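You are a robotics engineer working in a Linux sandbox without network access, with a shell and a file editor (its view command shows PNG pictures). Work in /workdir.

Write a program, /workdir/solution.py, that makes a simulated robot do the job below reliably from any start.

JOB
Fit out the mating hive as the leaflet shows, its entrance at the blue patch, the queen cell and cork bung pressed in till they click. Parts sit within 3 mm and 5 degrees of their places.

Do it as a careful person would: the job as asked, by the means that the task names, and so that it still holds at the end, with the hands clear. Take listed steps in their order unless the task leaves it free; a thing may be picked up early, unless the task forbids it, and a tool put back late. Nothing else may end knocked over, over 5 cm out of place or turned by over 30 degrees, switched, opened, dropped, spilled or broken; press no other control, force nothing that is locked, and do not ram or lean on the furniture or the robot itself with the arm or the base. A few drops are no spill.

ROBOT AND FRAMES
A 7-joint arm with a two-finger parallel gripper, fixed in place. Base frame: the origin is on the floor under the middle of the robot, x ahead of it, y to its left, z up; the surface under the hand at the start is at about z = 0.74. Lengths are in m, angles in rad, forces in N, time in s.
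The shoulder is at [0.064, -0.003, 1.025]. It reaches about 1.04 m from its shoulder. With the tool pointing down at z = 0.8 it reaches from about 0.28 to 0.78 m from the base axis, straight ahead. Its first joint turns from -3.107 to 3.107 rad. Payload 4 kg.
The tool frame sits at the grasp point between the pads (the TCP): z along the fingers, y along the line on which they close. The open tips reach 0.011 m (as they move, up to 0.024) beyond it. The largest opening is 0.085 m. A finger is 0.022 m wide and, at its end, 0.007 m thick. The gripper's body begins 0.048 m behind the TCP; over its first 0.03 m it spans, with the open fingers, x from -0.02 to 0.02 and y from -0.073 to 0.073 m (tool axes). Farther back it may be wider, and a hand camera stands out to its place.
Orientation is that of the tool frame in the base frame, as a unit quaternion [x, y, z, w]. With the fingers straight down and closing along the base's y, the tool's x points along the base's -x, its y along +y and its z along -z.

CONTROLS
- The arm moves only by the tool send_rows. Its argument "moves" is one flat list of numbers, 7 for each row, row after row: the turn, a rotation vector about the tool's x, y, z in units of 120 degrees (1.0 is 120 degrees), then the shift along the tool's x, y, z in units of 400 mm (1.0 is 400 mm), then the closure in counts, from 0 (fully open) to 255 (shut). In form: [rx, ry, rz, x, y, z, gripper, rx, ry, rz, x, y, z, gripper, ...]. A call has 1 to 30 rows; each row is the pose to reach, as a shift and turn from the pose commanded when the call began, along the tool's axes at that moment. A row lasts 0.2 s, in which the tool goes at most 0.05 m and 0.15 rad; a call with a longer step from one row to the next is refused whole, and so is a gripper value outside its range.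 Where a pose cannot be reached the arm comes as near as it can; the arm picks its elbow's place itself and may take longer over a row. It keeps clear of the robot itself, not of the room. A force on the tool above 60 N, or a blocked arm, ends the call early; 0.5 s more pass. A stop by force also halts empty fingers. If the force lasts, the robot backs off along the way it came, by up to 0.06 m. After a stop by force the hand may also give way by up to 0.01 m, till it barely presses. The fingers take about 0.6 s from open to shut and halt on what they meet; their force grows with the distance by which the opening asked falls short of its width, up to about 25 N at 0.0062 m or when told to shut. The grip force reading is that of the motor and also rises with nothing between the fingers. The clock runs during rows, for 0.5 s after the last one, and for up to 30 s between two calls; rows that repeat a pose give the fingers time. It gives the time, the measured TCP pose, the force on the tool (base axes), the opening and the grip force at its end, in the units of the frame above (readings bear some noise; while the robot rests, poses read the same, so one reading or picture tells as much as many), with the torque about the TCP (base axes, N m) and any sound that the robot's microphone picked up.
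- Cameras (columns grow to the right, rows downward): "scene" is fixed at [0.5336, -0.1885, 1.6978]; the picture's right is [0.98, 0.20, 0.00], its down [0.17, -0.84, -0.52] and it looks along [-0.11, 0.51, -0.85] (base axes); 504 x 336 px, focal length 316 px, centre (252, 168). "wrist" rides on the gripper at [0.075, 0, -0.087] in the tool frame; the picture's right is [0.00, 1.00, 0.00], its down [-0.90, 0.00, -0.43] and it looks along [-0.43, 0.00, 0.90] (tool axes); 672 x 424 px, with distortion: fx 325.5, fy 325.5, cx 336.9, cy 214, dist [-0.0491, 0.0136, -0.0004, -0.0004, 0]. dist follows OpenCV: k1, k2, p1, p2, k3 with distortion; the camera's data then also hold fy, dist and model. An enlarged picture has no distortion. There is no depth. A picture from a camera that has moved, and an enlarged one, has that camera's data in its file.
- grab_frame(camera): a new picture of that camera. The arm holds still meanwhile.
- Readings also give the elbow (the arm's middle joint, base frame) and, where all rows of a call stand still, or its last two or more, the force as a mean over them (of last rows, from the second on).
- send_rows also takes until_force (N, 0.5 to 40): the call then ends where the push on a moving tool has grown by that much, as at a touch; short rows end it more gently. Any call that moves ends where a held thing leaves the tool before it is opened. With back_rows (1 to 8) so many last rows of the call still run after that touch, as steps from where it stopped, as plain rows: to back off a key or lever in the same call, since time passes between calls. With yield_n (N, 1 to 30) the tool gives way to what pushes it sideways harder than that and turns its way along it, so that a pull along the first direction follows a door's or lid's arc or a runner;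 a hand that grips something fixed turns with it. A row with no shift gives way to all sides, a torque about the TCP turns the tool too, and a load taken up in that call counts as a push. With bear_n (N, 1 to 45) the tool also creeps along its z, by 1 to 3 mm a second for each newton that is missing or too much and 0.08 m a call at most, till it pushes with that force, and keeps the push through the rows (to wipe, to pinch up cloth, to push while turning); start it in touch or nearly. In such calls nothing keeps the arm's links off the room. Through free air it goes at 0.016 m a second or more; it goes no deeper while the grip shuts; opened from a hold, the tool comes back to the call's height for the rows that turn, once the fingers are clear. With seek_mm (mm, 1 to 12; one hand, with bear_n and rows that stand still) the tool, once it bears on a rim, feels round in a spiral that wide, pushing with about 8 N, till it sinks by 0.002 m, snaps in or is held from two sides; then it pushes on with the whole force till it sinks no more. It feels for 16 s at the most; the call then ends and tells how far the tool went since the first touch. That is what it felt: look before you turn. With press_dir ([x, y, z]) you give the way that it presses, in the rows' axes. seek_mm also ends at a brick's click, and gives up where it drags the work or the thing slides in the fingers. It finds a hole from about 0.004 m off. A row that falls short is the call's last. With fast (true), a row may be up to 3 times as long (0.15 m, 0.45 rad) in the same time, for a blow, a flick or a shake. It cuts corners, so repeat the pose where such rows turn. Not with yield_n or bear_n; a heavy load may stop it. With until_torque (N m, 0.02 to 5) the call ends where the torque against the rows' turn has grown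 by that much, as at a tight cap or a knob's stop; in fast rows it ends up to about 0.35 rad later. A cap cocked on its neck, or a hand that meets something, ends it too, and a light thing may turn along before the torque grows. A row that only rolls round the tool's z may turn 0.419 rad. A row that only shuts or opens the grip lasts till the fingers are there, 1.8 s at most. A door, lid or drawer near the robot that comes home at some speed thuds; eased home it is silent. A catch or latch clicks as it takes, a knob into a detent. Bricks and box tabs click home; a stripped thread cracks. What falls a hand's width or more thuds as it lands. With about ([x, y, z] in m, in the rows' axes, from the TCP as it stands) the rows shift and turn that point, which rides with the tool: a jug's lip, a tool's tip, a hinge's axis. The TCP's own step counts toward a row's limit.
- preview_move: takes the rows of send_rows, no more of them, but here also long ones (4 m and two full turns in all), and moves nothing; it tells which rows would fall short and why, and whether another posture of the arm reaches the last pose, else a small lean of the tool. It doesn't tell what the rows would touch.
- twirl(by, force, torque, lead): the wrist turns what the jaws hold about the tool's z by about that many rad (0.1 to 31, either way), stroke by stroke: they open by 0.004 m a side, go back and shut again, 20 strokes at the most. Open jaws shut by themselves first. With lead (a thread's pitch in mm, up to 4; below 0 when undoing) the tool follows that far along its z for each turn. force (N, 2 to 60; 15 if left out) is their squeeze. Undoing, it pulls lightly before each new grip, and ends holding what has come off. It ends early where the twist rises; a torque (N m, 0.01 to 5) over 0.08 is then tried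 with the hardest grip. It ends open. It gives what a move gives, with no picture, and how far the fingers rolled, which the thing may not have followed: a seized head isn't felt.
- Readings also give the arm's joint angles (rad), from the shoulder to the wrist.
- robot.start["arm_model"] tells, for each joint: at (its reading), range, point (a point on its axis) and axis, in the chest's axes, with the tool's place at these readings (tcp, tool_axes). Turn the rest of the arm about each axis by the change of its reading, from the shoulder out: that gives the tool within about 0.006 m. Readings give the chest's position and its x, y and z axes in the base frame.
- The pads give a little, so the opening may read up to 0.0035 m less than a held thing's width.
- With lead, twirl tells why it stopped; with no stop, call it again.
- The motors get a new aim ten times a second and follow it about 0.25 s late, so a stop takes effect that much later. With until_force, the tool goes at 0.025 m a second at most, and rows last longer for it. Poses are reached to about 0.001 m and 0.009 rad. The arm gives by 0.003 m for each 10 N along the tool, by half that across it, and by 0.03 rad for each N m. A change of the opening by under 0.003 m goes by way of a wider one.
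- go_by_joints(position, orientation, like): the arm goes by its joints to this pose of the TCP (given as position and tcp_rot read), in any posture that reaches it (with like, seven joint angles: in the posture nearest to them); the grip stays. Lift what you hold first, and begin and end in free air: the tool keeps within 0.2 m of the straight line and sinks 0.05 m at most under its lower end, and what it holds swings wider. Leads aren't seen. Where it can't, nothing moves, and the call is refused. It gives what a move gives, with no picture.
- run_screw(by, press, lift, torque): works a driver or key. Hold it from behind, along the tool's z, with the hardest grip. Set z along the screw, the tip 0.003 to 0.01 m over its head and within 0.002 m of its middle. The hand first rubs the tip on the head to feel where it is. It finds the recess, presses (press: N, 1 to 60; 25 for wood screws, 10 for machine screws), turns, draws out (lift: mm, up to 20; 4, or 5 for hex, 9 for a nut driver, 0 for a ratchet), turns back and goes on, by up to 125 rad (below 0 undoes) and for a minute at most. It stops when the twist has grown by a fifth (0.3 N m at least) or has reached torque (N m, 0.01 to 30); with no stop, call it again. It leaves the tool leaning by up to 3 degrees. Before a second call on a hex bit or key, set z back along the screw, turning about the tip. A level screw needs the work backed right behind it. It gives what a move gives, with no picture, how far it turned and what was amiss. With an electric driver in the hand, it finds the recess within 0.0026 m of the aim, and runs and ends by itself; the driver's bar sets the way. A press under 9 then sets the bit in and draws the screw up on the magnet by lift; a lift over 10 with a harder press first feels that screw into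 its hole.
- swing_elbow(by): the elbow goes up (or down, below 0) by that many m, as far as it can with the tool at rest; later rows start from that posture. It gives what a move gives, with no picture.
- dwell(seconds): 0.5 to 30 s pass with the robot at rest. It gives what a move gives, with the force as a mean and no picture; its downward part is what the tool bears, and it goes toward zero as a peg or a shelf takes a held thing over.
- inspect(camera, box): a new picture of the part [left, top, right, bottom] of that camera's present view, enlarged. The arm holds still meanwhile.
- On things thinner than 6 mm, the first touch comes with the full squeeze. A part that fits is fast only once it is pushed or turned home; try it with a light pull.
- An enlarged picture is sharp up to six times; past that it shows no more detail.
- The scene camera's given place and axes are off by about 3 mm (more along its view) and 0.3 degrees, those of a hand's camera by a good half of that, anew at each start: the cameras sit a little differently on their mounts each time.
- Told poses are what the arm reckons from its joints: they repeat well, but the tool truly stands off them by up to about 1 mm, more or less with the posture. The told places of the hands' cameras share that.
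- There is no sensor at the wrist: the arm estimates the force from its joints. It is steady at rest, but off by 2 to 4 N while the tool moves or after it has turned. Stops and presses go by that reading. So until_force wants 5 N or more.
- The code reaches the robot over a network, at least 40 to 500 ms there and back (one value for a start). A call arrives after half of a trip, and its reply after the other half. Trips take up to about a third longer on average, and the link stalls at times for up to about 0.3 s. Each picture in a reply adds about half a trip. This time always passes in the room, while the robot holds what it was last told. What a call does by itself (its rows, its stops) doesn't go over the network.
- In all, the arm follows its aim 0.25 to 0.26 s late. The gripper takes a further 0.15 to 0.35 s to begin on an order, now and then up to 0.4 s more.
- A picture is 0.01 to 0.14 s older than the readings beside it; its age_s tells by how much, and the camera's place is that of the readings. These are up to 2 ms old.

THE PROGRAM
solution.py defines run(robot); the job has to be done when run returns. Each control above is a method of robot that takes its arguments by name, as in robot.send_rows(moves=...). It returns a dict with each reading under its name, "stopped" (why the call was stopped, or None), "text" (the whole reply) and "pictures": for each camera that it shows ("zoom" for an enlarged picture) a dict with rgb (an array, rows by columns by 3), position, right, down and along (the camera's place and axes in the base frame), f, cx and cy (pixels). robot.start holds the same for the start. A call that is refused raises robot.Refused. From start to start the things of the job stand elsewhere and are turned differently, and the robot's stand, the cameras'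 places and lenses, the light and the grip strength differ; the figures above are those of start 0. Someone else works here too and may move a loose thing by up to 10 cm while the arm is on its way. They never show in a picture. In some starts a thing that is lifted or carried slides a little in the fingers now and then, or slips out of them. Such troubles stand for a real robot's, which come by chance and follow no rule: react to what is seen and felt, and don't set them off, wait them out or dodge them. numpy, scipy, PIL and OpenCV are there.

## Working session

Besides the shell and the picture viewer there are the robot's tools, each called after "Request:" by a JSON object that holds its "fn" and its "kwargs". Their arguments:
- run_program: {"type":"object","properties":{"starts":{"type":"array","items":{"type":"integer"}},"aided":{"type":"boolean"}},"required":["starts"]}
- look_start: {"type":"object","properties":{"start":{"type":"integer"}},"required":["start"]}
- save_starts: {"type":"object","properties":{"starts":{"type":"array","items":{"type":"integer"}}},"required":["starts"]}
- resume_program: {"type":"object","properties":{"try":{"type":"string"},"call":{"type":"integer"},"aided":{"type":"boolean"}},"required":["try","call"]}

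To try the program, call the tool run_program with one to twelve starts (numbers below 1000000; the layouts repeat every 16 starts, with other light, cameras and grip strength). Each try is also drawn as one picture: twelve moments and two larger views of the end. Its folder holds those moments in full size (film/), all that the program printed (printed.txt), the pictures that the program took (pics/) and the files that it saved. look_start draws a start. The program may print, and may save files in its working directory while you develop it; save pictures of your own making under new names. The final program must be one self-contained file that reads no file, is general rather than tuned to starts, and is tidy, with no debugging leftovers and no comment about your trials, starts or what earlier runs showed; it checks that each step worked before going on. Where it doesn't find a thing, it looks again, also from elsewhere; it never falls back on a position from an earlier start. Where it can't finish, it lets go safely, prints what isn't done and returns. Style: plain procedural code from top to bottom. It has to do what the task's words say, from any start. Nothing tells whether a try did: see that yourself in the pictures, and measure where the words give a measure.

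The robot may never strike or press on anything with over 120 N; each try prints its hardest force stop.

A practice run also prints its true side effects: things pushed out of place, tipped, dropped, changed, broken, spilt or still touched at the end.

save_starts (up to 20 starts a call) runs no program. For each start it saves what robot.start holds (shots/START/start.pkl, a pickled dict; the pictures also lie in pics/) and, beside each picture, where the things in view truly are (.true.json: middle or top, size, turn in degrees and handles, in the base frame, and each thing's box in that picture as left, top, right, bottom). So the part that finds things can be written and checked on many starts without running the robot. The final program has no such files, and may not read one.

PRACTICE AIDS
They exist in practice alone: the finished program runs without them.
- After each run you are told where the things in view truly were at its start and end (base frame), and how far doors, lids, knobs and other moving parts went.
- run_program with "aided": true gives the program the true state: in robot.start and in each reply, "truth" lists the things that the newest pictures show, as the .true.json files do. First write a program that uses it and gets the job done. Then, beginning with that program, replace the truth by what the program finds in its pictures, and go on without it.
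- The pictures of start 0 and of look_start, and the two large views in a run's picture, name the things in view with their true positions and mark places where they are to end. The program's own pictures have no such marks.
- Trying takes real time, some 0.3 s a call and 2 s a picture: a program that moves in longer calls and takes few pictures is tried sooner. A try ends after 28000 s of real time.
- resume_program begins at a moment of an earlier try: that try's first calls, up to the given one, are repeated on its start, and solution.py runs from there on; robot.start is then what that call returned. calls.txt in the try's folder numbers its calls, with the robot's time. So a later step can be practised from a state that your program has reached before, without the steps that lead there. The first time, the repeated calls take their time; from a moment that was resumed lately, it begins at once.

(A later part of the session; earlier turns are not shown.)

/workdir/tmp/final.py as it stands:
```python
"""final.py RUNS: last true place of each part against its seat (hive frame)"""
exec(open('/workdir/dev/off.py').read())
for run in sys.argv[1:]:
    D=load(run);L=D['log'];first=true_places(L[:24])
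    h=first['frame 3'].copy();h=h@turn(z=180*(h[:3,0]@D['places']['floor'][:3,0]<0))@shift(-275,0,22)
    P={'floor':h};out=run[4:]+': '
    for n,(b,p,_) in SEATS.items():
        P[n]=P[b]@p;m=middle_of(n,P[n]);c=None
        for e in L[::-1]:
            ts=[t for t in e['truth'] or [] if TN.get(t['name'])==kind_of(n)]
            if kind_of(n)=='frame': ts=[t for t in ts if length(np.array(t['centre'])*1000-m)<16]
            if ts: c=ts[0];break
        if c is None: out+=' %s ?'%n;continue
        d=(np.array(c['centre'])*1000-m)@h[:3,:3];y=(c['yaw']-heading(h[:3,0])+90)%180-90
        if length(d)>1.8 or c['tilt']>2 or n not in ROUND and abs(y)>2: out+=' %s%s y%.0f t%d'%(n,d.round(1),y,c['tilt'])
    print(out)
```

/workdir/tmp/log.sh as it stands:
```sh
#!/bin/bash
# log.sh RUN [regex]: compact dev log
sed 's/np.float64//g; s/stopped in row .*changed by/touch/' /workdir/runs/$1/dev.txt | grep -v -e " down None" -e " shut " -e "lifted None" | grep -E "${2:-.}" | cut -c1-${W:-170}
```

View /workdir/tmp/a.png

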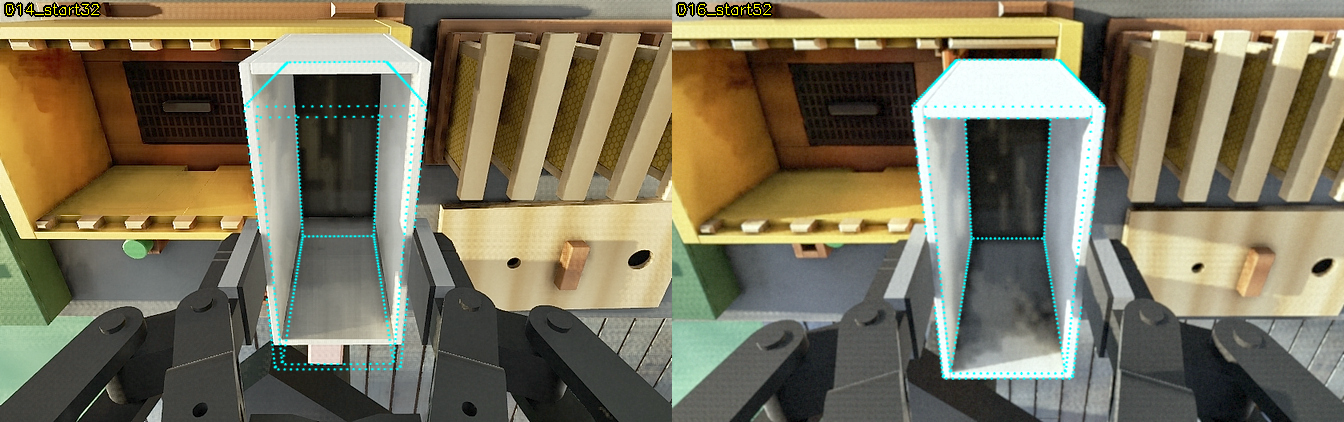

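```bash
cd /workdir; W=210 tmp/log.sh 016_start51 | sed -n '/PLAN cell/,$p' | head -60; cat dev/e8.py; W=200 tmp/log.sh 017_start13 | head -40
```

```text
[467 729s p81] PLAN cell {'pose': '[16.2 -0.   0.2] [  84.5    -0.   -158.93]', 'width': 14, 'cost': (87.54107605750592), 'name': 'cell', 'source': '[235.8 578.3 778.1] [-108.63  143.51    0.01]', 'target': '[5
[470 740s p82]   wide cell 0.47 0.4
[470 740s p82]   wide roof 0.8 0.5
[474 745s p83]  seen cell [ 0.4 -0.1 -0.3] [-0.01  0.01 -0.04] 0.8 joints [ 63.  50. -12. 128.  -3. -53.  11.]
[481 762s p83]    >> swing_elbow ['out of reach, approached as far as the arm can: row 1']
[481 762s p83]   elbow [45. 59. 22. 72.  7. 73. 47.] [-0.5  0.3 -0.4] [-0.06 -0.08  0.12]
[483 763s p84]  in hand cell [-0.1  0.1 -0.3] [ 0.05 -0.12 -0.01] [0.4, 0.36, 0.32]
[485 768s p84]  set down [-0.2 -0.1 -0.8] [ 0.04 -0.19  0.18] [-1.  -0.2  0.3]
[489 773s p84] FIND AGAIN cell [525.8 164.8 752.8] [ 61.57 -73.69  61.86]
[495 782s p86] confirm cell [((0.74), '[522.9 164.5 752. ] [ 76.01  64.66 -76.03]'), ((0.44), '[518.1 135.  740. ] [ 0.01 -0.01 25.7 ]')]
[495 782s p86] PLAN cell {'pose': '[-14.5   0.   49.6] [164.44   0.    73.21]', 'width': 24, 'cost': (55.858684955766876), 'name': 'cell', 'source': '[522.9 164.5 752. ] [ 76.01  64.65 -76.03]', 'target': '[405
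[497 791s p86]    >> swing_elbow ['out of reach, approached as far as the arm can: row 1']
[497 791s p86]   elbow [ -2.  35.  15. 108. -60.  62. -43.] [0.1 0.3 0.3] [ 0.06  0.09 -0.14]
[499 792s p87]   wide cell 0.54 0.7
[503 797s p88]  seen cell [-0.6  0.3 -0. ] [ 0.06  0.   -0.  ] 0.83 joints [ -4.  46.  11. 110. -69.  55. -30.]
[511 816s p88]    >> swing_elbow ['out of reach, approached as far as the arm can: row 1']
[511 816s p88]   elbow [  67.   27.   13.  116. -162.   11.  158.] [-0.3  0.4  0.7] [-0.02 -0.09  0.14]
[513 817s p89]  in hand cell [0.2 0.  0.5] [-0.03 -0.06 -0.01] [0.84, 0.83, 0.79]
[513 817s p89]  base crown [ 1.  -1.3 -0.1] [-0.   -0.   -0.13] 0.76 joints [  67.   27.   13.  116. -162.   11.  158.]
[520 827s p89]    >> send_rows ['heard: snap']
[520 827s p89]  inserted touch 0 [ 0.5  0.5 -0.4] [0.2  0.09 0.21] [-1.2  0.7  1. ] True
[527 835s p90] SEATED cell [0.2 0.1 0.3] [-0.04  0.02 -0.  ] [0.83, 0.81] (0.9805194805194806, (0.77))
[528 835s p90] leaflet 0.39 [ 44. 262. -30.] [ 0. -0.  3.]
[528 835s p90] PLAN bung {'pose': '[ 0.   0.  30.8] [180.   0.   0.]', 'width': 34, 'cost': (0.20580023997376287), 'name': 'bung', 'source': '[178.6 443.5 740.1] [ 0.   -0.   79.88]', 'target': '[504.5 417.6 87
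[531 842s p91]   wide bung 0.82 0.7
[535 846s p92]  seen bung [-0.5 -0.2  0.7] [-0.    0.03 -0.01] 0.86 joints [  45.   50.  -49.  101. -132.  -52.  144.]
[543 860s p93]  in hand bung [0.5 0.  0.2] [-0.01 -0.1   0.  ] [0.89, 0.86, 0.81]
[543 860s p93]  base crown [-0.3 -0.1 -0.1] [-0.01  0.01  0.15] 0.74 joints [  25.   54.  -47.   57. -143.  -81.  161.]
[548 866s p93]    >> send_rows ['heard: snap']
[549 868s p93]  inserted touch 0 [ 0.5 -0.2 -1.3] [-0.19  0.04 -0.1 ] [-0.7 -0.6  1.2] True
[556 876s p94] SEATED bung [0.  0.1 0.6] [-0.  0. -0.] [0.8, 0.79] (1.0, (0.835))
[557 876s p94] leaflet 0.39 [ 44. 262. -30.] [0. 0. 3.]
[557 876s p94] PLAN roof {'pose': '[ 0.   0.  67.8] [180.   0.   0.]', 'width': 20, 'cost': (2.7458416401976873), 'name': 'roof', 'source': '[ 70.4 641.1 739.8] [  0.    -0.01 139.33]', 'target': '[440.2 482.3 
[558 880s p94]    >> send_rows ['out of reach, approached as far as the arm can: row 8 (row 8: joint 6, 7 at its end (1 is at the shoulder); short by 0.013 m and 0.052 rad)']
[559 881s p94]    >> send_rows ['out of reach, approached as far as the arm can: row 1 (row 1: joint 6, 7 at its end (1 is at the shoulder); short by 0.006 m and 0.017 rad)']
[560 882s p94]    >> send_rows ['out of reach, approached as far as the arm can: row 1 (row 1: joint 6, 7 at its end (1 is at the shoulder); short by 0.006 m and 0.017 rad)']
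[560 882s p94] PLAN roof {'pose': '[ 0.   0.  67.8] [180.   0.   0.]', 'width': 20, 'cost': (2.7458416401976873), 'name': 'roof', 'source': '[ 70.4 641.1 739.8] [  0.    -0.01 139.33]', 'target': '[440.2 482.3 
[561 883s p94]    >> send_rows ['out of reach, approached as far as the arm can: row 1 (row 1: joint 6, 7 at its end (1 is at the shoulder); short by 0.006 m and 0.017 rad)']
[562 884s p94]    >> send_rows ['out of reach, approached as far as the arm can: row 1 (row 1: joint 6, 7 at its end (1 is at the shoulder); short by 0.006 m and 0.017 rad)']
[563 884s p94]    >> send_rows ['out of reach, approached as far as the arm can: row 1 (row 1: joint 6, 7 at its end (1 is at the shoulder); short by 0.006 m and 0.017 rad)']
[563 884s p94] PLAN roof {'pose': '[ 0.   0.  67.8] [180.   0.   0.]', 'width': 20, 'cost': (2.7458416401976873), 'name': 'roof', 'source': '[ 70.4 641.1 739.8] [  0.    -0.01 139.33]', 'target': '[440.2 482.3 
[564 886s p94]    >> send_rows ['out of reach, approached as far as the arm can: row 1 (row 1: joint 6, 7 at its end (1 is at the shoulder); short by 0.006 m and 0.017 rad)']
[565 887s p94]    >> send_rows ['out of reach, approached as far as the arm can: row 2 (row 2: joint 7 at its end (1 is at the shoulder); short by 0.022 m and 0.087 rad)']
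[566 887s p94]    >> send_rows ['out of reach, approached as far as the arm can: row 1 (row 1: joint 7 at its end (1 is at the shoulder); short by 0.011 m and 0.035 rad)']
[566 887s p94] PLAN roof {'pose': '[ 0.   0.  67.8] [180.   0.   0.]', 'width': 20, 'cost': (2.7458416401976873), 'name': 'roof', 'source': '[ 70.4 641.1 739.8] [  0.    -0.01 139.33]', 'target': '[440.2 482.3 
[567 888s p94]    >> send_rows ['out of reach, approached as far as the arm can: row 1 (row 1: joint 7 at its end (1 is at the shoulder); short by 0.01 m and 0.035 rad)']
[568 889s p94]    >> send_rows ['out of reach, approached as far as the arm can: row 1 (row 1: joint 7 at its end (1 is at the shoulder); short by 0.01 m and 0.035 rad)']
[569 890s p94]    >> send_rows ['out of reach, approached as far as the arm can: row 1 (row 1: joint 7 at its end (1 is at the shoulder); short by 0.01 m and 0.035 rad)']
[569 890s p94] PLAN roof {'pose': '[ 0.   0.  67.8] [180.   0.   0.]', 'width': 20, 'cost': (2.7458416401976873), 'name': 'roof', 'source': '[ 70.4 641.1 739.8] [  0.    -0.01 139.33]', 'target': '[440.2 482.3 
[570 891s p94]    >> send_rows ['out of reach, approached as far as the arm can: row 1 (row 1: joint 7 at its end (1 is at the shoulder); short by 0.01 m and 0.035 rad)']
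[571 892s p94]    >> send_rows ['out of reach, approached as far as the arm can: row 1 (row 1: joint 7 at its end (1 is at the shoulder); short by 0.01 m and 0.035 rad)']
[572 892s p94]    >> send_rows ['out of reach, approached as far as the arm can: row 1 (row 1: joint 7 at its end (1 is at the shoulder); short by 0.01 m and 0.035 rad)']
[572 892s p94] PLAN roof {'pose': '[ 0.   0.  67.8] [180.   0.   0.]', 'width': 20, 'cost': (2.7458416401976873), 'name': 'roof', 'source': '[ 70.4 641.1 739.8] [  0.    -0.01 139.33]', 'target': '[440.2 482.3 
[573 893s p94]    >> send_rows ['out of reach, approached as far as the arm can: row 1 (row 1: joint 7 at its end (1 is at the shoulder); short by 0.01 m and 0.035 rad)']
[574 894s p94]    >> send_rows ['out of reach, approached as far as the arm can: row 1 (row 1: joint 7 at its end (1 is at the shoulder); short by 0.01 m and 0.035 rad)']
[575 895s p94]    >> send_rows ['out of reach, approached as far as the arm can: row 1 (row 1: joint 7 at its end (1 is at the shoulder); short by 0.01 m and 0.035 rad)']
[575 895s p94] PLAN roof {'pose': '[ 0.   0.  67.8] [180.   0.   0.]', 'width': 20, 'cost': (2.7458416401976873), 'name': 'roof', 'source': '[ 70.4 641.1 739.8] [  0.    -0.01 139.33]', 'target': '[440.2 482.3 
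[576 896s p94]    >> send_rows ['out of reach, approached as far as the arm can: row 1 (row 1: joint 7 at its end (1 is at the shoulder); short by 0.01 m and 0.035 rad)']
[577 896s p94]    >> send_rows ['out of reach, approached as far as the arm can: row 1 (row 1: joint 7 at its end (1 is at the shoulder); short by 0.01 m and 0.035 rad)']
[578 897s p94]    >> send_rows ['out of reach, approached as far as the arm can: row 1 (row 1: joint 7 at its end (1 is at the shoulder); short by 0.01 m and 0.035 rad)']
def run(robot):
    state.clear()
    state.update({"robot": robot, "held": None, "mount": MOUNT, "lag": np.zeros(3), "done": [], "set aside": [],
                  "places": {"robot": shift(*SHOULDER[:2], TABLE)}, "table": np.zeros((1, 3))})
    take_readings(robot.start)
    state.update(aim=state["tool"], closure=0, lens=view_of(robot.start["pictures"]["wrist"]))
    move(shift(z=max(0, 1100 - state["aim"][2, 3])) @ state["aim"], 45)
    b = polar(state["aim"])[0]
    def gj(pose, flip):
        like = posture(pose)
        if flip: like[4:] = wrap(like[4] + 180), -like[5], wrap(like[6] + 180)
        try:
            take_readings(robot.go_by_joints(position=(pose[:3, 3] / 1000).tolist(), like=np.radians(like).clip(-2.9, 2.9).tolist(), orientation=Rotation.from_matrix(pose[:3, :3]).as_quat().tolist()))
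            state["aim"] = pose
            print('gj', flip, like.round(), np.degrees(state["joints"]).round(), state["reply"]["clock"], state["reply"]["stopped"])
        except robot.Refused as e: print('refused', flip, e)
    gj(from_polar((b, 420, 1130, 0, 0, 0)), 0)
    for r, z in ((420, 1130), (560, 1100), (380, 1060)):
        gj(from_polar((b, r, z, 60, 20, 0)), 1)
        gj(from_polar((b, r, z, 0, 0, 0)), 0)
    for roll, a in ((0, 45), (90, 45), (-90, 45), (45, 45), (-45, 45), (135, 45), (-135, 45), (0, 90), (180, 90), (45, -45), (-45, -45)):
        lean = 90 * np.cross(-UP, (cos(a), sin(a), 0))
        goal = from_polar((b, 600, 1050, roll, lean[0], lean[1]))
        if posture(goal) is None: print('none', roll, a); continue
        ok = travel(goal)
        print(roll, a, ok, posture(goal).round(), np.degrees(state["joints"]).round(), 'y up', goal[2, 1].round(2))
        ok = travel(from_polar((b, 500, 1080, 0, 0, 0)))
        print('   back', ok, np.degrees(state["joints"]).round())
[2 10s p-1] PRINT gj 0 [-20.  15.   0.  74.   0.  91.   0.] [-19.  14.   3.  74.  -1.  91.   1.] 9.9 None
[3 21s p-1] PRINT gj 1 [ -34.   16.    0.   75.  161.  -93. -107.] [ -33.   16.    3.   75.  160.  -94. -105.] 21.0 None
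[4 36s p-1] PRINT gj 0 [-20.  15.   0.  74.   0.  91.   0.] [-19.  14.   3.  74.  -1.  91.   1.] 36.4 None
[5 48s p-1] PRINT gj 1 [ -31.   38.    0.   46.  160.  -99. -111.] [ -28.   37.    7.   47.  156. -100. -110.] 48.2 None
[6 61s p-1] PRINT gj 0 [-20.  36.   0.  46.   0.  98.   0.] [-21.  36.  -1.  45.   1.  98.  -0.] 61.2 None
[7 72s p-1] PRINT gj 1 [ -36.   13.    0.   93.  160.  -80. -106.] [-34.  12.   2.  93. 160. -81. -99.] 71.9 None
[8 72s p-1] PRINT refused 0 it found no way there; nothing moved
[9 76s p-1] PRINT 0 45 True [ -50.   44.    0.  108. -103.   83.  -15.] [-55.  44.  -7. 108.  79. -79. -71.] y up -0.71
[10 80s p-1] PRINT    back True [  -4.   27.   29.   67.  167.  -89. -170.]
[11 85s p-1] PRINT 90 45 True [ -50.   44.    0.  108. -103.   83.  165.] [-55.  44.  -7. 108.  78. -79.  19.] y up 0.71
[12 90s p-1] PRINT    back True [  10.   33.   58.   67.  153.  -93. -159.]
[13 95s p-1] PRINT -90 45 True [ -50.   44.    0.  108. -103.   83.  -15.] [ -35.   45.   22.  109.   70.  -97. -167.] y up -0.71
[14 100s p-1] PRINT    back True [  11.   33.   60.   68.  152.  -93. -158.]
[16 106s p-1]    >> swing_elbow ['out of reach, approached as far as the arm can: row 1']
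[16 106s p-1]   elbow [-37.  45.  19. 109.  71. -95. -31.] [-0.3 -0.2 -0.2] [ 0.18 -0.08  0.02]
[16 106s p-1] PRINT 45 45 True [ -50.   44.    0.  108. -103.   83.   60.] [-37.  45.  19. 109.  71. -95. -31.] y up -0.0
[17 110s p-1] PRINT    back True [   9.   32.   56.   68.  153.  -93. -159.]
[19 116s p-1]    >> swing_elbow ['out of reach, approached as far as the arm can: row 1']
[19 116s p-1]   elbow [ -42.   44.   13.  108.   73.  -91. -119.] [-0.1  0.2 -0. ] [-0.14  0.05 -0.09]
[19 116s p-1] PRINT -45 45 True [ -50.   44.    0.  108. -103.   83.  -15.] [ -42.   44.   13.  108.   73.  -91. -119.] y up -1.0
[20 121s p-1] PRINT    back True [   6.   31.   49.   67.  158.  -91. -162.]
[21 127s p-1] PRINT 135 45 True [ -50.   44.    0.  108. -103.   83.  165.] [-42.  44.  12. 108.  73. -91.  61.] y up 1.0
[22 133s p-1] PRINT    back True [  11.   33.   60.   68.  151.  -93. -157.]
[23 136s p-1]    >> send_rows ['out of reach, approached as far as the arm can: row 11 (row 11: joint 7 at its end (1 is at the shoulder); short by 0.005 m and 0.122 rad)']
[24 137s p-1]    >> send_rows ['out of reach, approached as far as the arm can: row 2 (row 2: joint 7 at its end (1 is at the shoulder); short by 0.005 m and 0.105 rad)']
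[25 138s p-1]    >> send_rows ['out of reach, approached as far as the arm can: row 2 (row 2: joint 6, 7 at its end (1 is at the shoulder); short by 0.005 m and 0.122 rad)']
[25 138s p-1] PRINT -135 45 False [ -50.   44.    0.  108. -103.   83.  -69.] [   9.   54.  106.   92.   90. -116. -175.] y up -0.0
[26 141s p-1] PRINT    back True [  17.   47.   92.   68.  130. -106. -143.]
[26 141s p-1] PRINT none 0 90
[26 141s p-1] PRINT none 180 90
[28 149s p-1]    >> swing_elbow ['out of reach, approached as far as the arm can: row 1']
[28 149s p-1]   elbow [  54.   86.   93.  110.  172.  -10. -167.] [-0.3 -0.1 -0.2] [ 0.19  0.   -0.12]
[28 149s p-1] PRINT 45 -45 True [ 10.  44.   0. 108. 103.  83.  15.] [  54.   86.   93.  110.  172.  -10. -167.] y up 1.0
[30 160s p-1]    >> send_rows ['out of reach, approached as far as the arm can: row 16 (row 16: joint 5, 7 at its end (1 is at the shoulder); short by 0.002 m and 0.105 rad)']
[32 171s p-1] PRINT    back True [  17.   46.   89.   67.  132. -105. -144.]
[33 175s p-1]    >> send_rows ['out of reach, approached as far as the arm can: row 14 (row 14: joint 7 at its end (1 is at the shoulder); short by 0.008 m and 0.14 rad)']
[34 176s p-1]    >> send_rows ['out of reach, approached as far as the arm can: row 2 (row 2: joint 7 at its end (1 is at the shoulder); short by 0.007 m and 0.122 rad)']
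[35 177s p-1]    >> send_rows ['out of reach, approached as far as the arm can: row 2 (row 2: joint 7 at its end (1 is at the shoulder); short by 0.007 m and 0.105 rad)']
[35 177s p-1] PRINT -45 -45 False [ 10.  44.   0. 108. 103.  83. -37.] [  40.  105.  139.  108.   94.  -64. -176.] y up 0.0
[36 181s p-1] PRINT    back True [  17.   49.   96.   68.  127. -108. -140.]
```

```bash
cd /workdir; for r in runs/01[456]_*; do [ -f $r/dev.txt ] && awk -v r=${r:5} '/PLAN/{n=$5" "$6} /inserted/{i=$0} /felt round/{sub(/.*inserted/,"",i); sub(/stopped in.*changed by/,"",i); f=$0; sub(/.*felt round/,"",f); print r,substr(n,1,9),substr(i,1,62),"=>",substr(f,1,45)}' $r/dev.txt; done; cat tmp/stats.py
```

```text
015_start39 grille {'   0 [-0.3  0.5 -4.5] [ 0.02  0.29 -0.07] [ 1.5  0.6 -0.4] Fals =>  [-2.3  1.3  0.1] [0.7  0.31 0.42] [-2.   0.1
016_start49 excluder    0 [ 0.2  0.1 -4. ] [-0.05  0.47  0.05] [ 0.2 -0.1  0.1] Fals =>  [ 4.6 -2.6 -2.5] [-0.34  0.35 -0.09] [ 2.5 -
016_start49 excluder    0 [ 10.2   0.4 -89.9] [ 0.44 -0.03 -0.03] [0.8 1.2 2.3] Fals =>  [  9.4   1.2 -89. ] [ 0.34  1.75 -0.83] [5.3
016_start49 excluder    0 [ 11.6   0.4 -89.2] [-0.13 -0.25 -0.06] [ 1.9  1.6 -1.5] F =>  [ 11.5   1.9 -88.9] [ 0.5   0.12 -0.27] [2.5
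016_start49 excluder    0 [ 12.8  -1.  -89.3] [ 0.02 -0.18  0.11] [2.2 0.8 1.9] Fals =>  [ 13.2  -2.2 -89.2] [ 0.74  0.24 -3.67] [-0.
016_start49 excluder    0 [ 13.8   0.6 -88.8] [-0.03  0.35  0.35] [ 0.5 -0.2 -0.5] F =>  [ 15.4   0.9 -87.1] [0.1  0.2  0.58] [1.7 0.
016_start49 excluder    0 [ 12.7   0.6 -99.9] [-0.11 -0.44  0.27] [-0.5  0.2  0.8] F =>  [ 13.6   0.7 -99. ] [ 0.44 -0.39 -1.87] [-1.
016_start51 frame 1   9 [  0.1  -0.1 -13.2] [-0.01 -0.42  0.25] [-1.2  1.5  2. ] F =>  [ 1.6 -0.5 -8.4] [ 0.27 -3.17 -0.12] [-1.5  
016_start51 frame 2   3 [  0.2  -0.2 -13.5] [ 0.   -0.11 -0.35] [ 0.3 -0.7  0.6] F =>  [ 0.4  0.3 -1. ] [ 0.03  1.02 -0.2 ] [1.5 0.
016_start51 frame 3   3 [ -0.3   0.1 -13. ] [-0.07 -0.37 -0.06] [-1.3  1.4  2.4] F =>  [ 0.2 -1.  -1.2] [0.12 2.36 0.17] [ 0.5 -0.6
016_start51 frame 4   4 [ -0.   -0.3 -11. ] [-0.04 -0.74 -0.13] [ 0.5 -1.5  1.2] F =>  [ 0.7 -0.3 -1.1] [ 0.2   0.89 -0.06] [ 3.  -
016_start52 frame 1  None 9 [  0.2   0.2 -12.1] [ 0.2  -0.38  0.17] [0.5 0.7 4.9]  =>  [ 2.7  1.8 -6.1] [ 1.2   0.12 -0.41] [-1.1 -
016_start54 frame 3   3 [ -0.1  -0.1 -13.5] [-0.03 -0.41 -0.05] [0.9 0.7 3. ] Fals =>  [ 0.   0.5 -0.8] [-0.15  2.37  0.32] [0.8 0.
016_start54 frame 5   5 [ 0.1 -0.2 -8.9] [-0.15 -0.74 -0.09] [-0.8  0.1 -0.4] Fals =>  [ 0.5 -0.4 -1.4] [-0.29 -0.68 -0.19] [ 0.8 -
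016_start58 body {'po   0 [-1.  -0.6 -3. ] [-0.04  0.16  0.02] [ 0.1  3.  -1.5] Fals =>  [0.1 0.4 0.8] [-0.19  0.38  0.98] [ 0.3 -0.2
016_start58 gate {'po   0 [ -6.1   0.3 -25.4] [-0.12  0.25 -0.17] [-2.8  0.6  0.7] F =>  [ 1.8  0.1 -1.6] [ 0.29 -0.62  0.04] [ 0.3  
016_start63 frame 2  None 6 [ 0.6  0.1 -9. ] [ 0.09 -0.16  0.16] [0.6 0.4 4.3] Fal =>  [-0.1  0.4 -1.9] [0.01 0.65 0.29] [0.1 0.9 1
016_start63 frame 3   3 [ 0.8 -0.  -9. ] [ 0.03 -0.05 -0.03] [-3.  -1.6  0. ] Fals =>  [ 3.3 -0.5 -1.3] [-0.13 -2.99 -0.4 ] [ 0.  -
016_start63 frame 4   5 [ 1.  -0.3 -8.9] [-0.02 -0.08  0.02] [ 0.7  0.  -1.7] Fals =>  [ 4.6  0.2 -1.2] [-0.32 -3.08  1.12] [-1.1 -
import sys,re,glob,collections,numpy as np
np.set_printoptions(suppress=True,precision=1,linewidth=200)
S=collections.defaultdict(list);I=collections.defaultdict(list)
num=lambda s:[float(x) for x in re.findall(r'-?\d+\.\d*',s)]
for pat in sys.argv[1:]:
  for f in sorted(glob.glob('/workdir/runs/%s*/dev.txt'%pat)):
    cur=None;first=False
    for l in open(f):
        l=l.replace('np.float64','')
        m=re.search(r"PLAN (\w+)",l)
        if m: cur=m[1];first=True
        if ' inserted' in l and first:
            first=False;v=num(' '.join(re.findall(r'\[([^\]]*)\]',l)[1:3]));I[cur].append(v)
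        if 'felt round' in l: I[cur+'*'].append(1)
        if 'SEATED' in l:
            g=re.findall(r'\[([^\]]*)\]',l);v=num(' '.join(g[1:3]));s=max(num(g[3]))
            if s>0: S[cur].append(v+[s])
for k in S:
    a=np.array(S[k]);b=np.array(I[k])
    print('%-8s n%d felt%d stop'%(k,len(b),len(I[k+'*'])),np.median(b[:,:3],0),'seated med',np.median(a[:,:3],0),'max',abs(a[:,:6]).max(0),'score min %.2f med %.2f'%(a[:,6].min(),np.median(a[:,6])))
```

```bash
cd /workdir; export OMP_NUM_THREADS=1 OPENBLAS_NUM_THREADS=1; python3 tmp/stats.py 014 016; grep -h -E "SEATED (fondant|tub|excl)" runs/01[46]_*/dev.txt | sed 's/np.float64//g' | cut -c1-100 | sort -k5,5 -s; python3 tmp/final.py 014_start32 014_start34 016_start5{1,3,4} 016_start63
```

```text
grille   n11 felt0 stop [-0.1  0.3  0.1] seated med [ 0.2  0.2 -0.2] max [0.8 1.2 1.  0.2 0.5 0.2] score min 0.59 med 0.74
body     n10 felt1 stop [-0.1 -0.1  0.3] seated med [-0.1  0.4 -0.6] max [1.3 1.1 0.8 0.3 0.4 0.4] score min 0.56 med 0.65
gate     n10 felt1 stop [ 0.3 -0.1 -0.9] seated med [0.6 0.1 0.5] max [1.4 1.8 1.  0.6 0.3 0.3] score min 0.69 med 0.72
excluder n9 felt6 stop [ 0.2 -0.2 -0.7] seated med [0.2 0.1 0.3] max [3.3 0.5 0.8 0.3 0.9 0.5] score min 0.22 med 0.62
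tub      n7 felt0 stop [  0.1  -0.2 -21.1] seated med [-0.1 -0.4  0. ] max [1.3 1.  0.5 0.5 0.2 0.6] score min 0.66 med 0.75
fondant  n7 felt0 stop [  0.2   0.  -26. ] seated med [0.1 0.  0.3] max [0.7 1.8 0.5 0.3 0.2 1.8] score min 0.53 med 0.58
frame    n31 felt10 stop [ 0.1 -0.1 -8.2] seated med [ 0.1 -0.3  1.2] max [3.8 9.9 3.6 1.5 2.3 2.9] score min 0.36 med 0.90
crown    n6 felt0 stop [ 0.2 -0.1 -0.3] seated med [-0.3 -0.2  0.3] max [0.7 0.7 0.7 0.2 0.1 0.2] score min 0.87 med 0.91
cell     n6 felt0 stop [ 0.3  0.1 -0.7] seated med [ 0.2 -0.2  0.5] max [0.3 0.2 1.8 0.  0.1 0. ] score min 0.79 med 0.82
bung     n6 felt0 stop [ 0.3 -0.1 -1.2] seated med [-0.2 -0.1  0.9] max [0.7 0.5 1.2 0.1 0.  0. ] score min 0.80 med 0.84
roof     n5 felt0 stop [-0.2  0.1  0. ] seated med [ 0.7  0.2 -0.1] max [1.1 0.8 0.3 0.3 0.4 0.2] score min 0.76 med 0.77
[274 507s p53] SEATED excluder [-0.5  0.4 -0. ] [-0.16 -0.15 -0.18] [0.64, 0.61] (0.66, (1.0))
[265 416s p55] SEATED excluder [0.8 0.  0.5] [ 0.01 -0.73 -0.06] [0.62, 0.57] (1.0, (0.99))
[224 374s p45] SEATED excluder [0.1 0.  0.4] [-0.27  0.06  0.06] [0.66, 0.59] (0.98, (1.0))
[195 329s p38] SEATED excluder [ 0.2 -0.2  0.4] [-0.02 -0.17 -0.02] [0.48, 0.4] (0.83, (1.0))
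[209 342s p41] SEATED excluder [0.3 0.1 0.3] [ 0.   -0.53 -0.18] [0.66, 0.6] (0.9949494949494949, (0
[193 360s p38] SEATED excluder [0.8 0.3 0.1] [-0.05 -0.63 -0.12] [0.65, 0.59] (1.0, (0.99))
[194 319s p38] SEATED excluder [-1.   0.5 -0.8] [ 0.14 -0.59  0.53] [0.22, 0.18] (0.9015544041450777
[197 325s p39] SEATED excluder [-3.3  0.1 -0.2] [-0.05  0.46  0.26] [0.28, 0.22] (0.9438502673796791
[194 362s p39] SEATED excluder [ 1.4 -0.1  0.4] [ 0.04 -0.86 -0.37] [0.59, 0.53] (0.9847715736040609
[332 610s p61] SEATED fondant [ 0.2 -1.8  0.5] [-0.21 -0.18  1.12] [0.57, 0.5] (0.8592964824120602, 
[323 500s p63] SEATED fondant [-0.7  0.   0.3] [-0.13 -0.09  0.09] [0.58, 0.53] (0.8434343434343434,
[284 462s p53] SEATED fondant [-0.3  0.5  0. ] [-0.12 -0.08  0.  ] [0.57, 0.5] (0.8383838383838383, 
[255 419s p46] SEATED fondant [ 0.5 -0.7  0.5] [ 0.04  0.04 -0.07] [0.59, 0.52] (0.8484848484848485,
[269 428s p49] SEATED fondant [ 0.1 -0.2  0.4] [-0.05  0.01 -0.09] [0.61, 0.59] (0.8535353535353535,
[267 483s p50] SEATED fondant [-0.2  0.4 -0.2] [0.04 0.05 0.67] [0.59, 0.53] (0.8241206030150754, (0
[255 466s p47] SEATED fondant [ 0.3  1.  -0.5] [ 0.28  0.05 -1.77] [0.53, 0.51] (0.8477157360406091,
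[303 558s p57] SEATED tub [-0.4 -0.9  0.1] [-0.15 -0.03  0.03] [0.76, 0.71] (0.6887755102040817, (0.
[294 459s p59] SEATED tub [-0.  -0.4 -0.2] [-0.36 -0.01  0.04] [0.74, 0.69] (0.7336956521739131, (0.
[254 418s p49] SEATED tub [-1.2 -0.3 -0. ] [-0.16  0.04 -0.4 ] [0.75, 0.68] (0.6881720430107527, (0.
[225 375s p42] SEATED tub [-0.1 -0.6 -0. ] [-0.13 -0.15  0.63] [0.66, 0.6] (0.6923076923076923, (0.9
[239 385s p45] SEATED tub [-1.3  0.5 -0.1] [-0.45 -0.19  0.22] [0.76, 0.69] (0.7771428571428571, (0.
[237 432s p46] SEATED tub [-0.   0.1 -0. ] [-0.23 -0.   -0.02] [0.76, 0.71] (0.7096774193548387, (0.
[224 414s p43] SEATED tub [ 0.1 -1.  -0.5] [-0.38  0.01 -0.3 ] [0.72, 0.66] (0.7582417582417582, (0.
start32:  excluder[-1.3 -2.1  0. ] y0 t0 fondant[-0.1 -4.2  1. ] y1 t0 bung[-1.3 -1.4  0. ] y-75 t0
start34:  excluder[-1.8  1.   0. ] y0 t0
start51:  excluder[-1.3 -2.1  0. ] y0 t0 frame 2[-1.2 -1.4  0. ] y0 t0 crown[-0.1 -2.1  0. ] y0 t0 cell[-0.1 -2.1  0. ] y-46 t0 roof[-373.4 -152.  -122. ] y4 t0
start53:  excluder[-2.8  1.   0. ] y0 t0 tub[-2.3  2.   0. ] y0 t0 fondant[-2.3  2.   1. ] y0 t0 frame 1[-2. -1.  0.] y0 t0 frame 2[-2. -1.  0.] y0 t0 frame 3[-2. -1.  0.] y0 t0 frame 4[-2.  0.  0.] y0 t0 crown[-2. -1.  0.] y0 t0 cell[-1.5 -1.   0. ] y56 t0 bung[-2. -1.  0.] y37 t0 roof[-2. -1.  0.] y0 t0
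start54:  gate[-1.8 -0.   0. ] y0 t0 excluder[-2.7  0.7  0. ] y0 t0 frame 2[-1.2 -1.4  0. ] y0 t0 frame 5[-1.2 -1.4  0. ] y0 t0 bung[-2.  -0.7  0. ] y14 t0
start63:  body[-1.5  1.5  0. ] y0 t0 excluder[-2.  0.  0.] y0 t0 frame 2[-1.2  1.4  0. ] y0 t0 frame 3[-2.4  2.1  0. ] y0 t0 frame 5[-2.   0.7  0. ] y0 t0 roof[-2.2  0.   0. ] y0 t0
```

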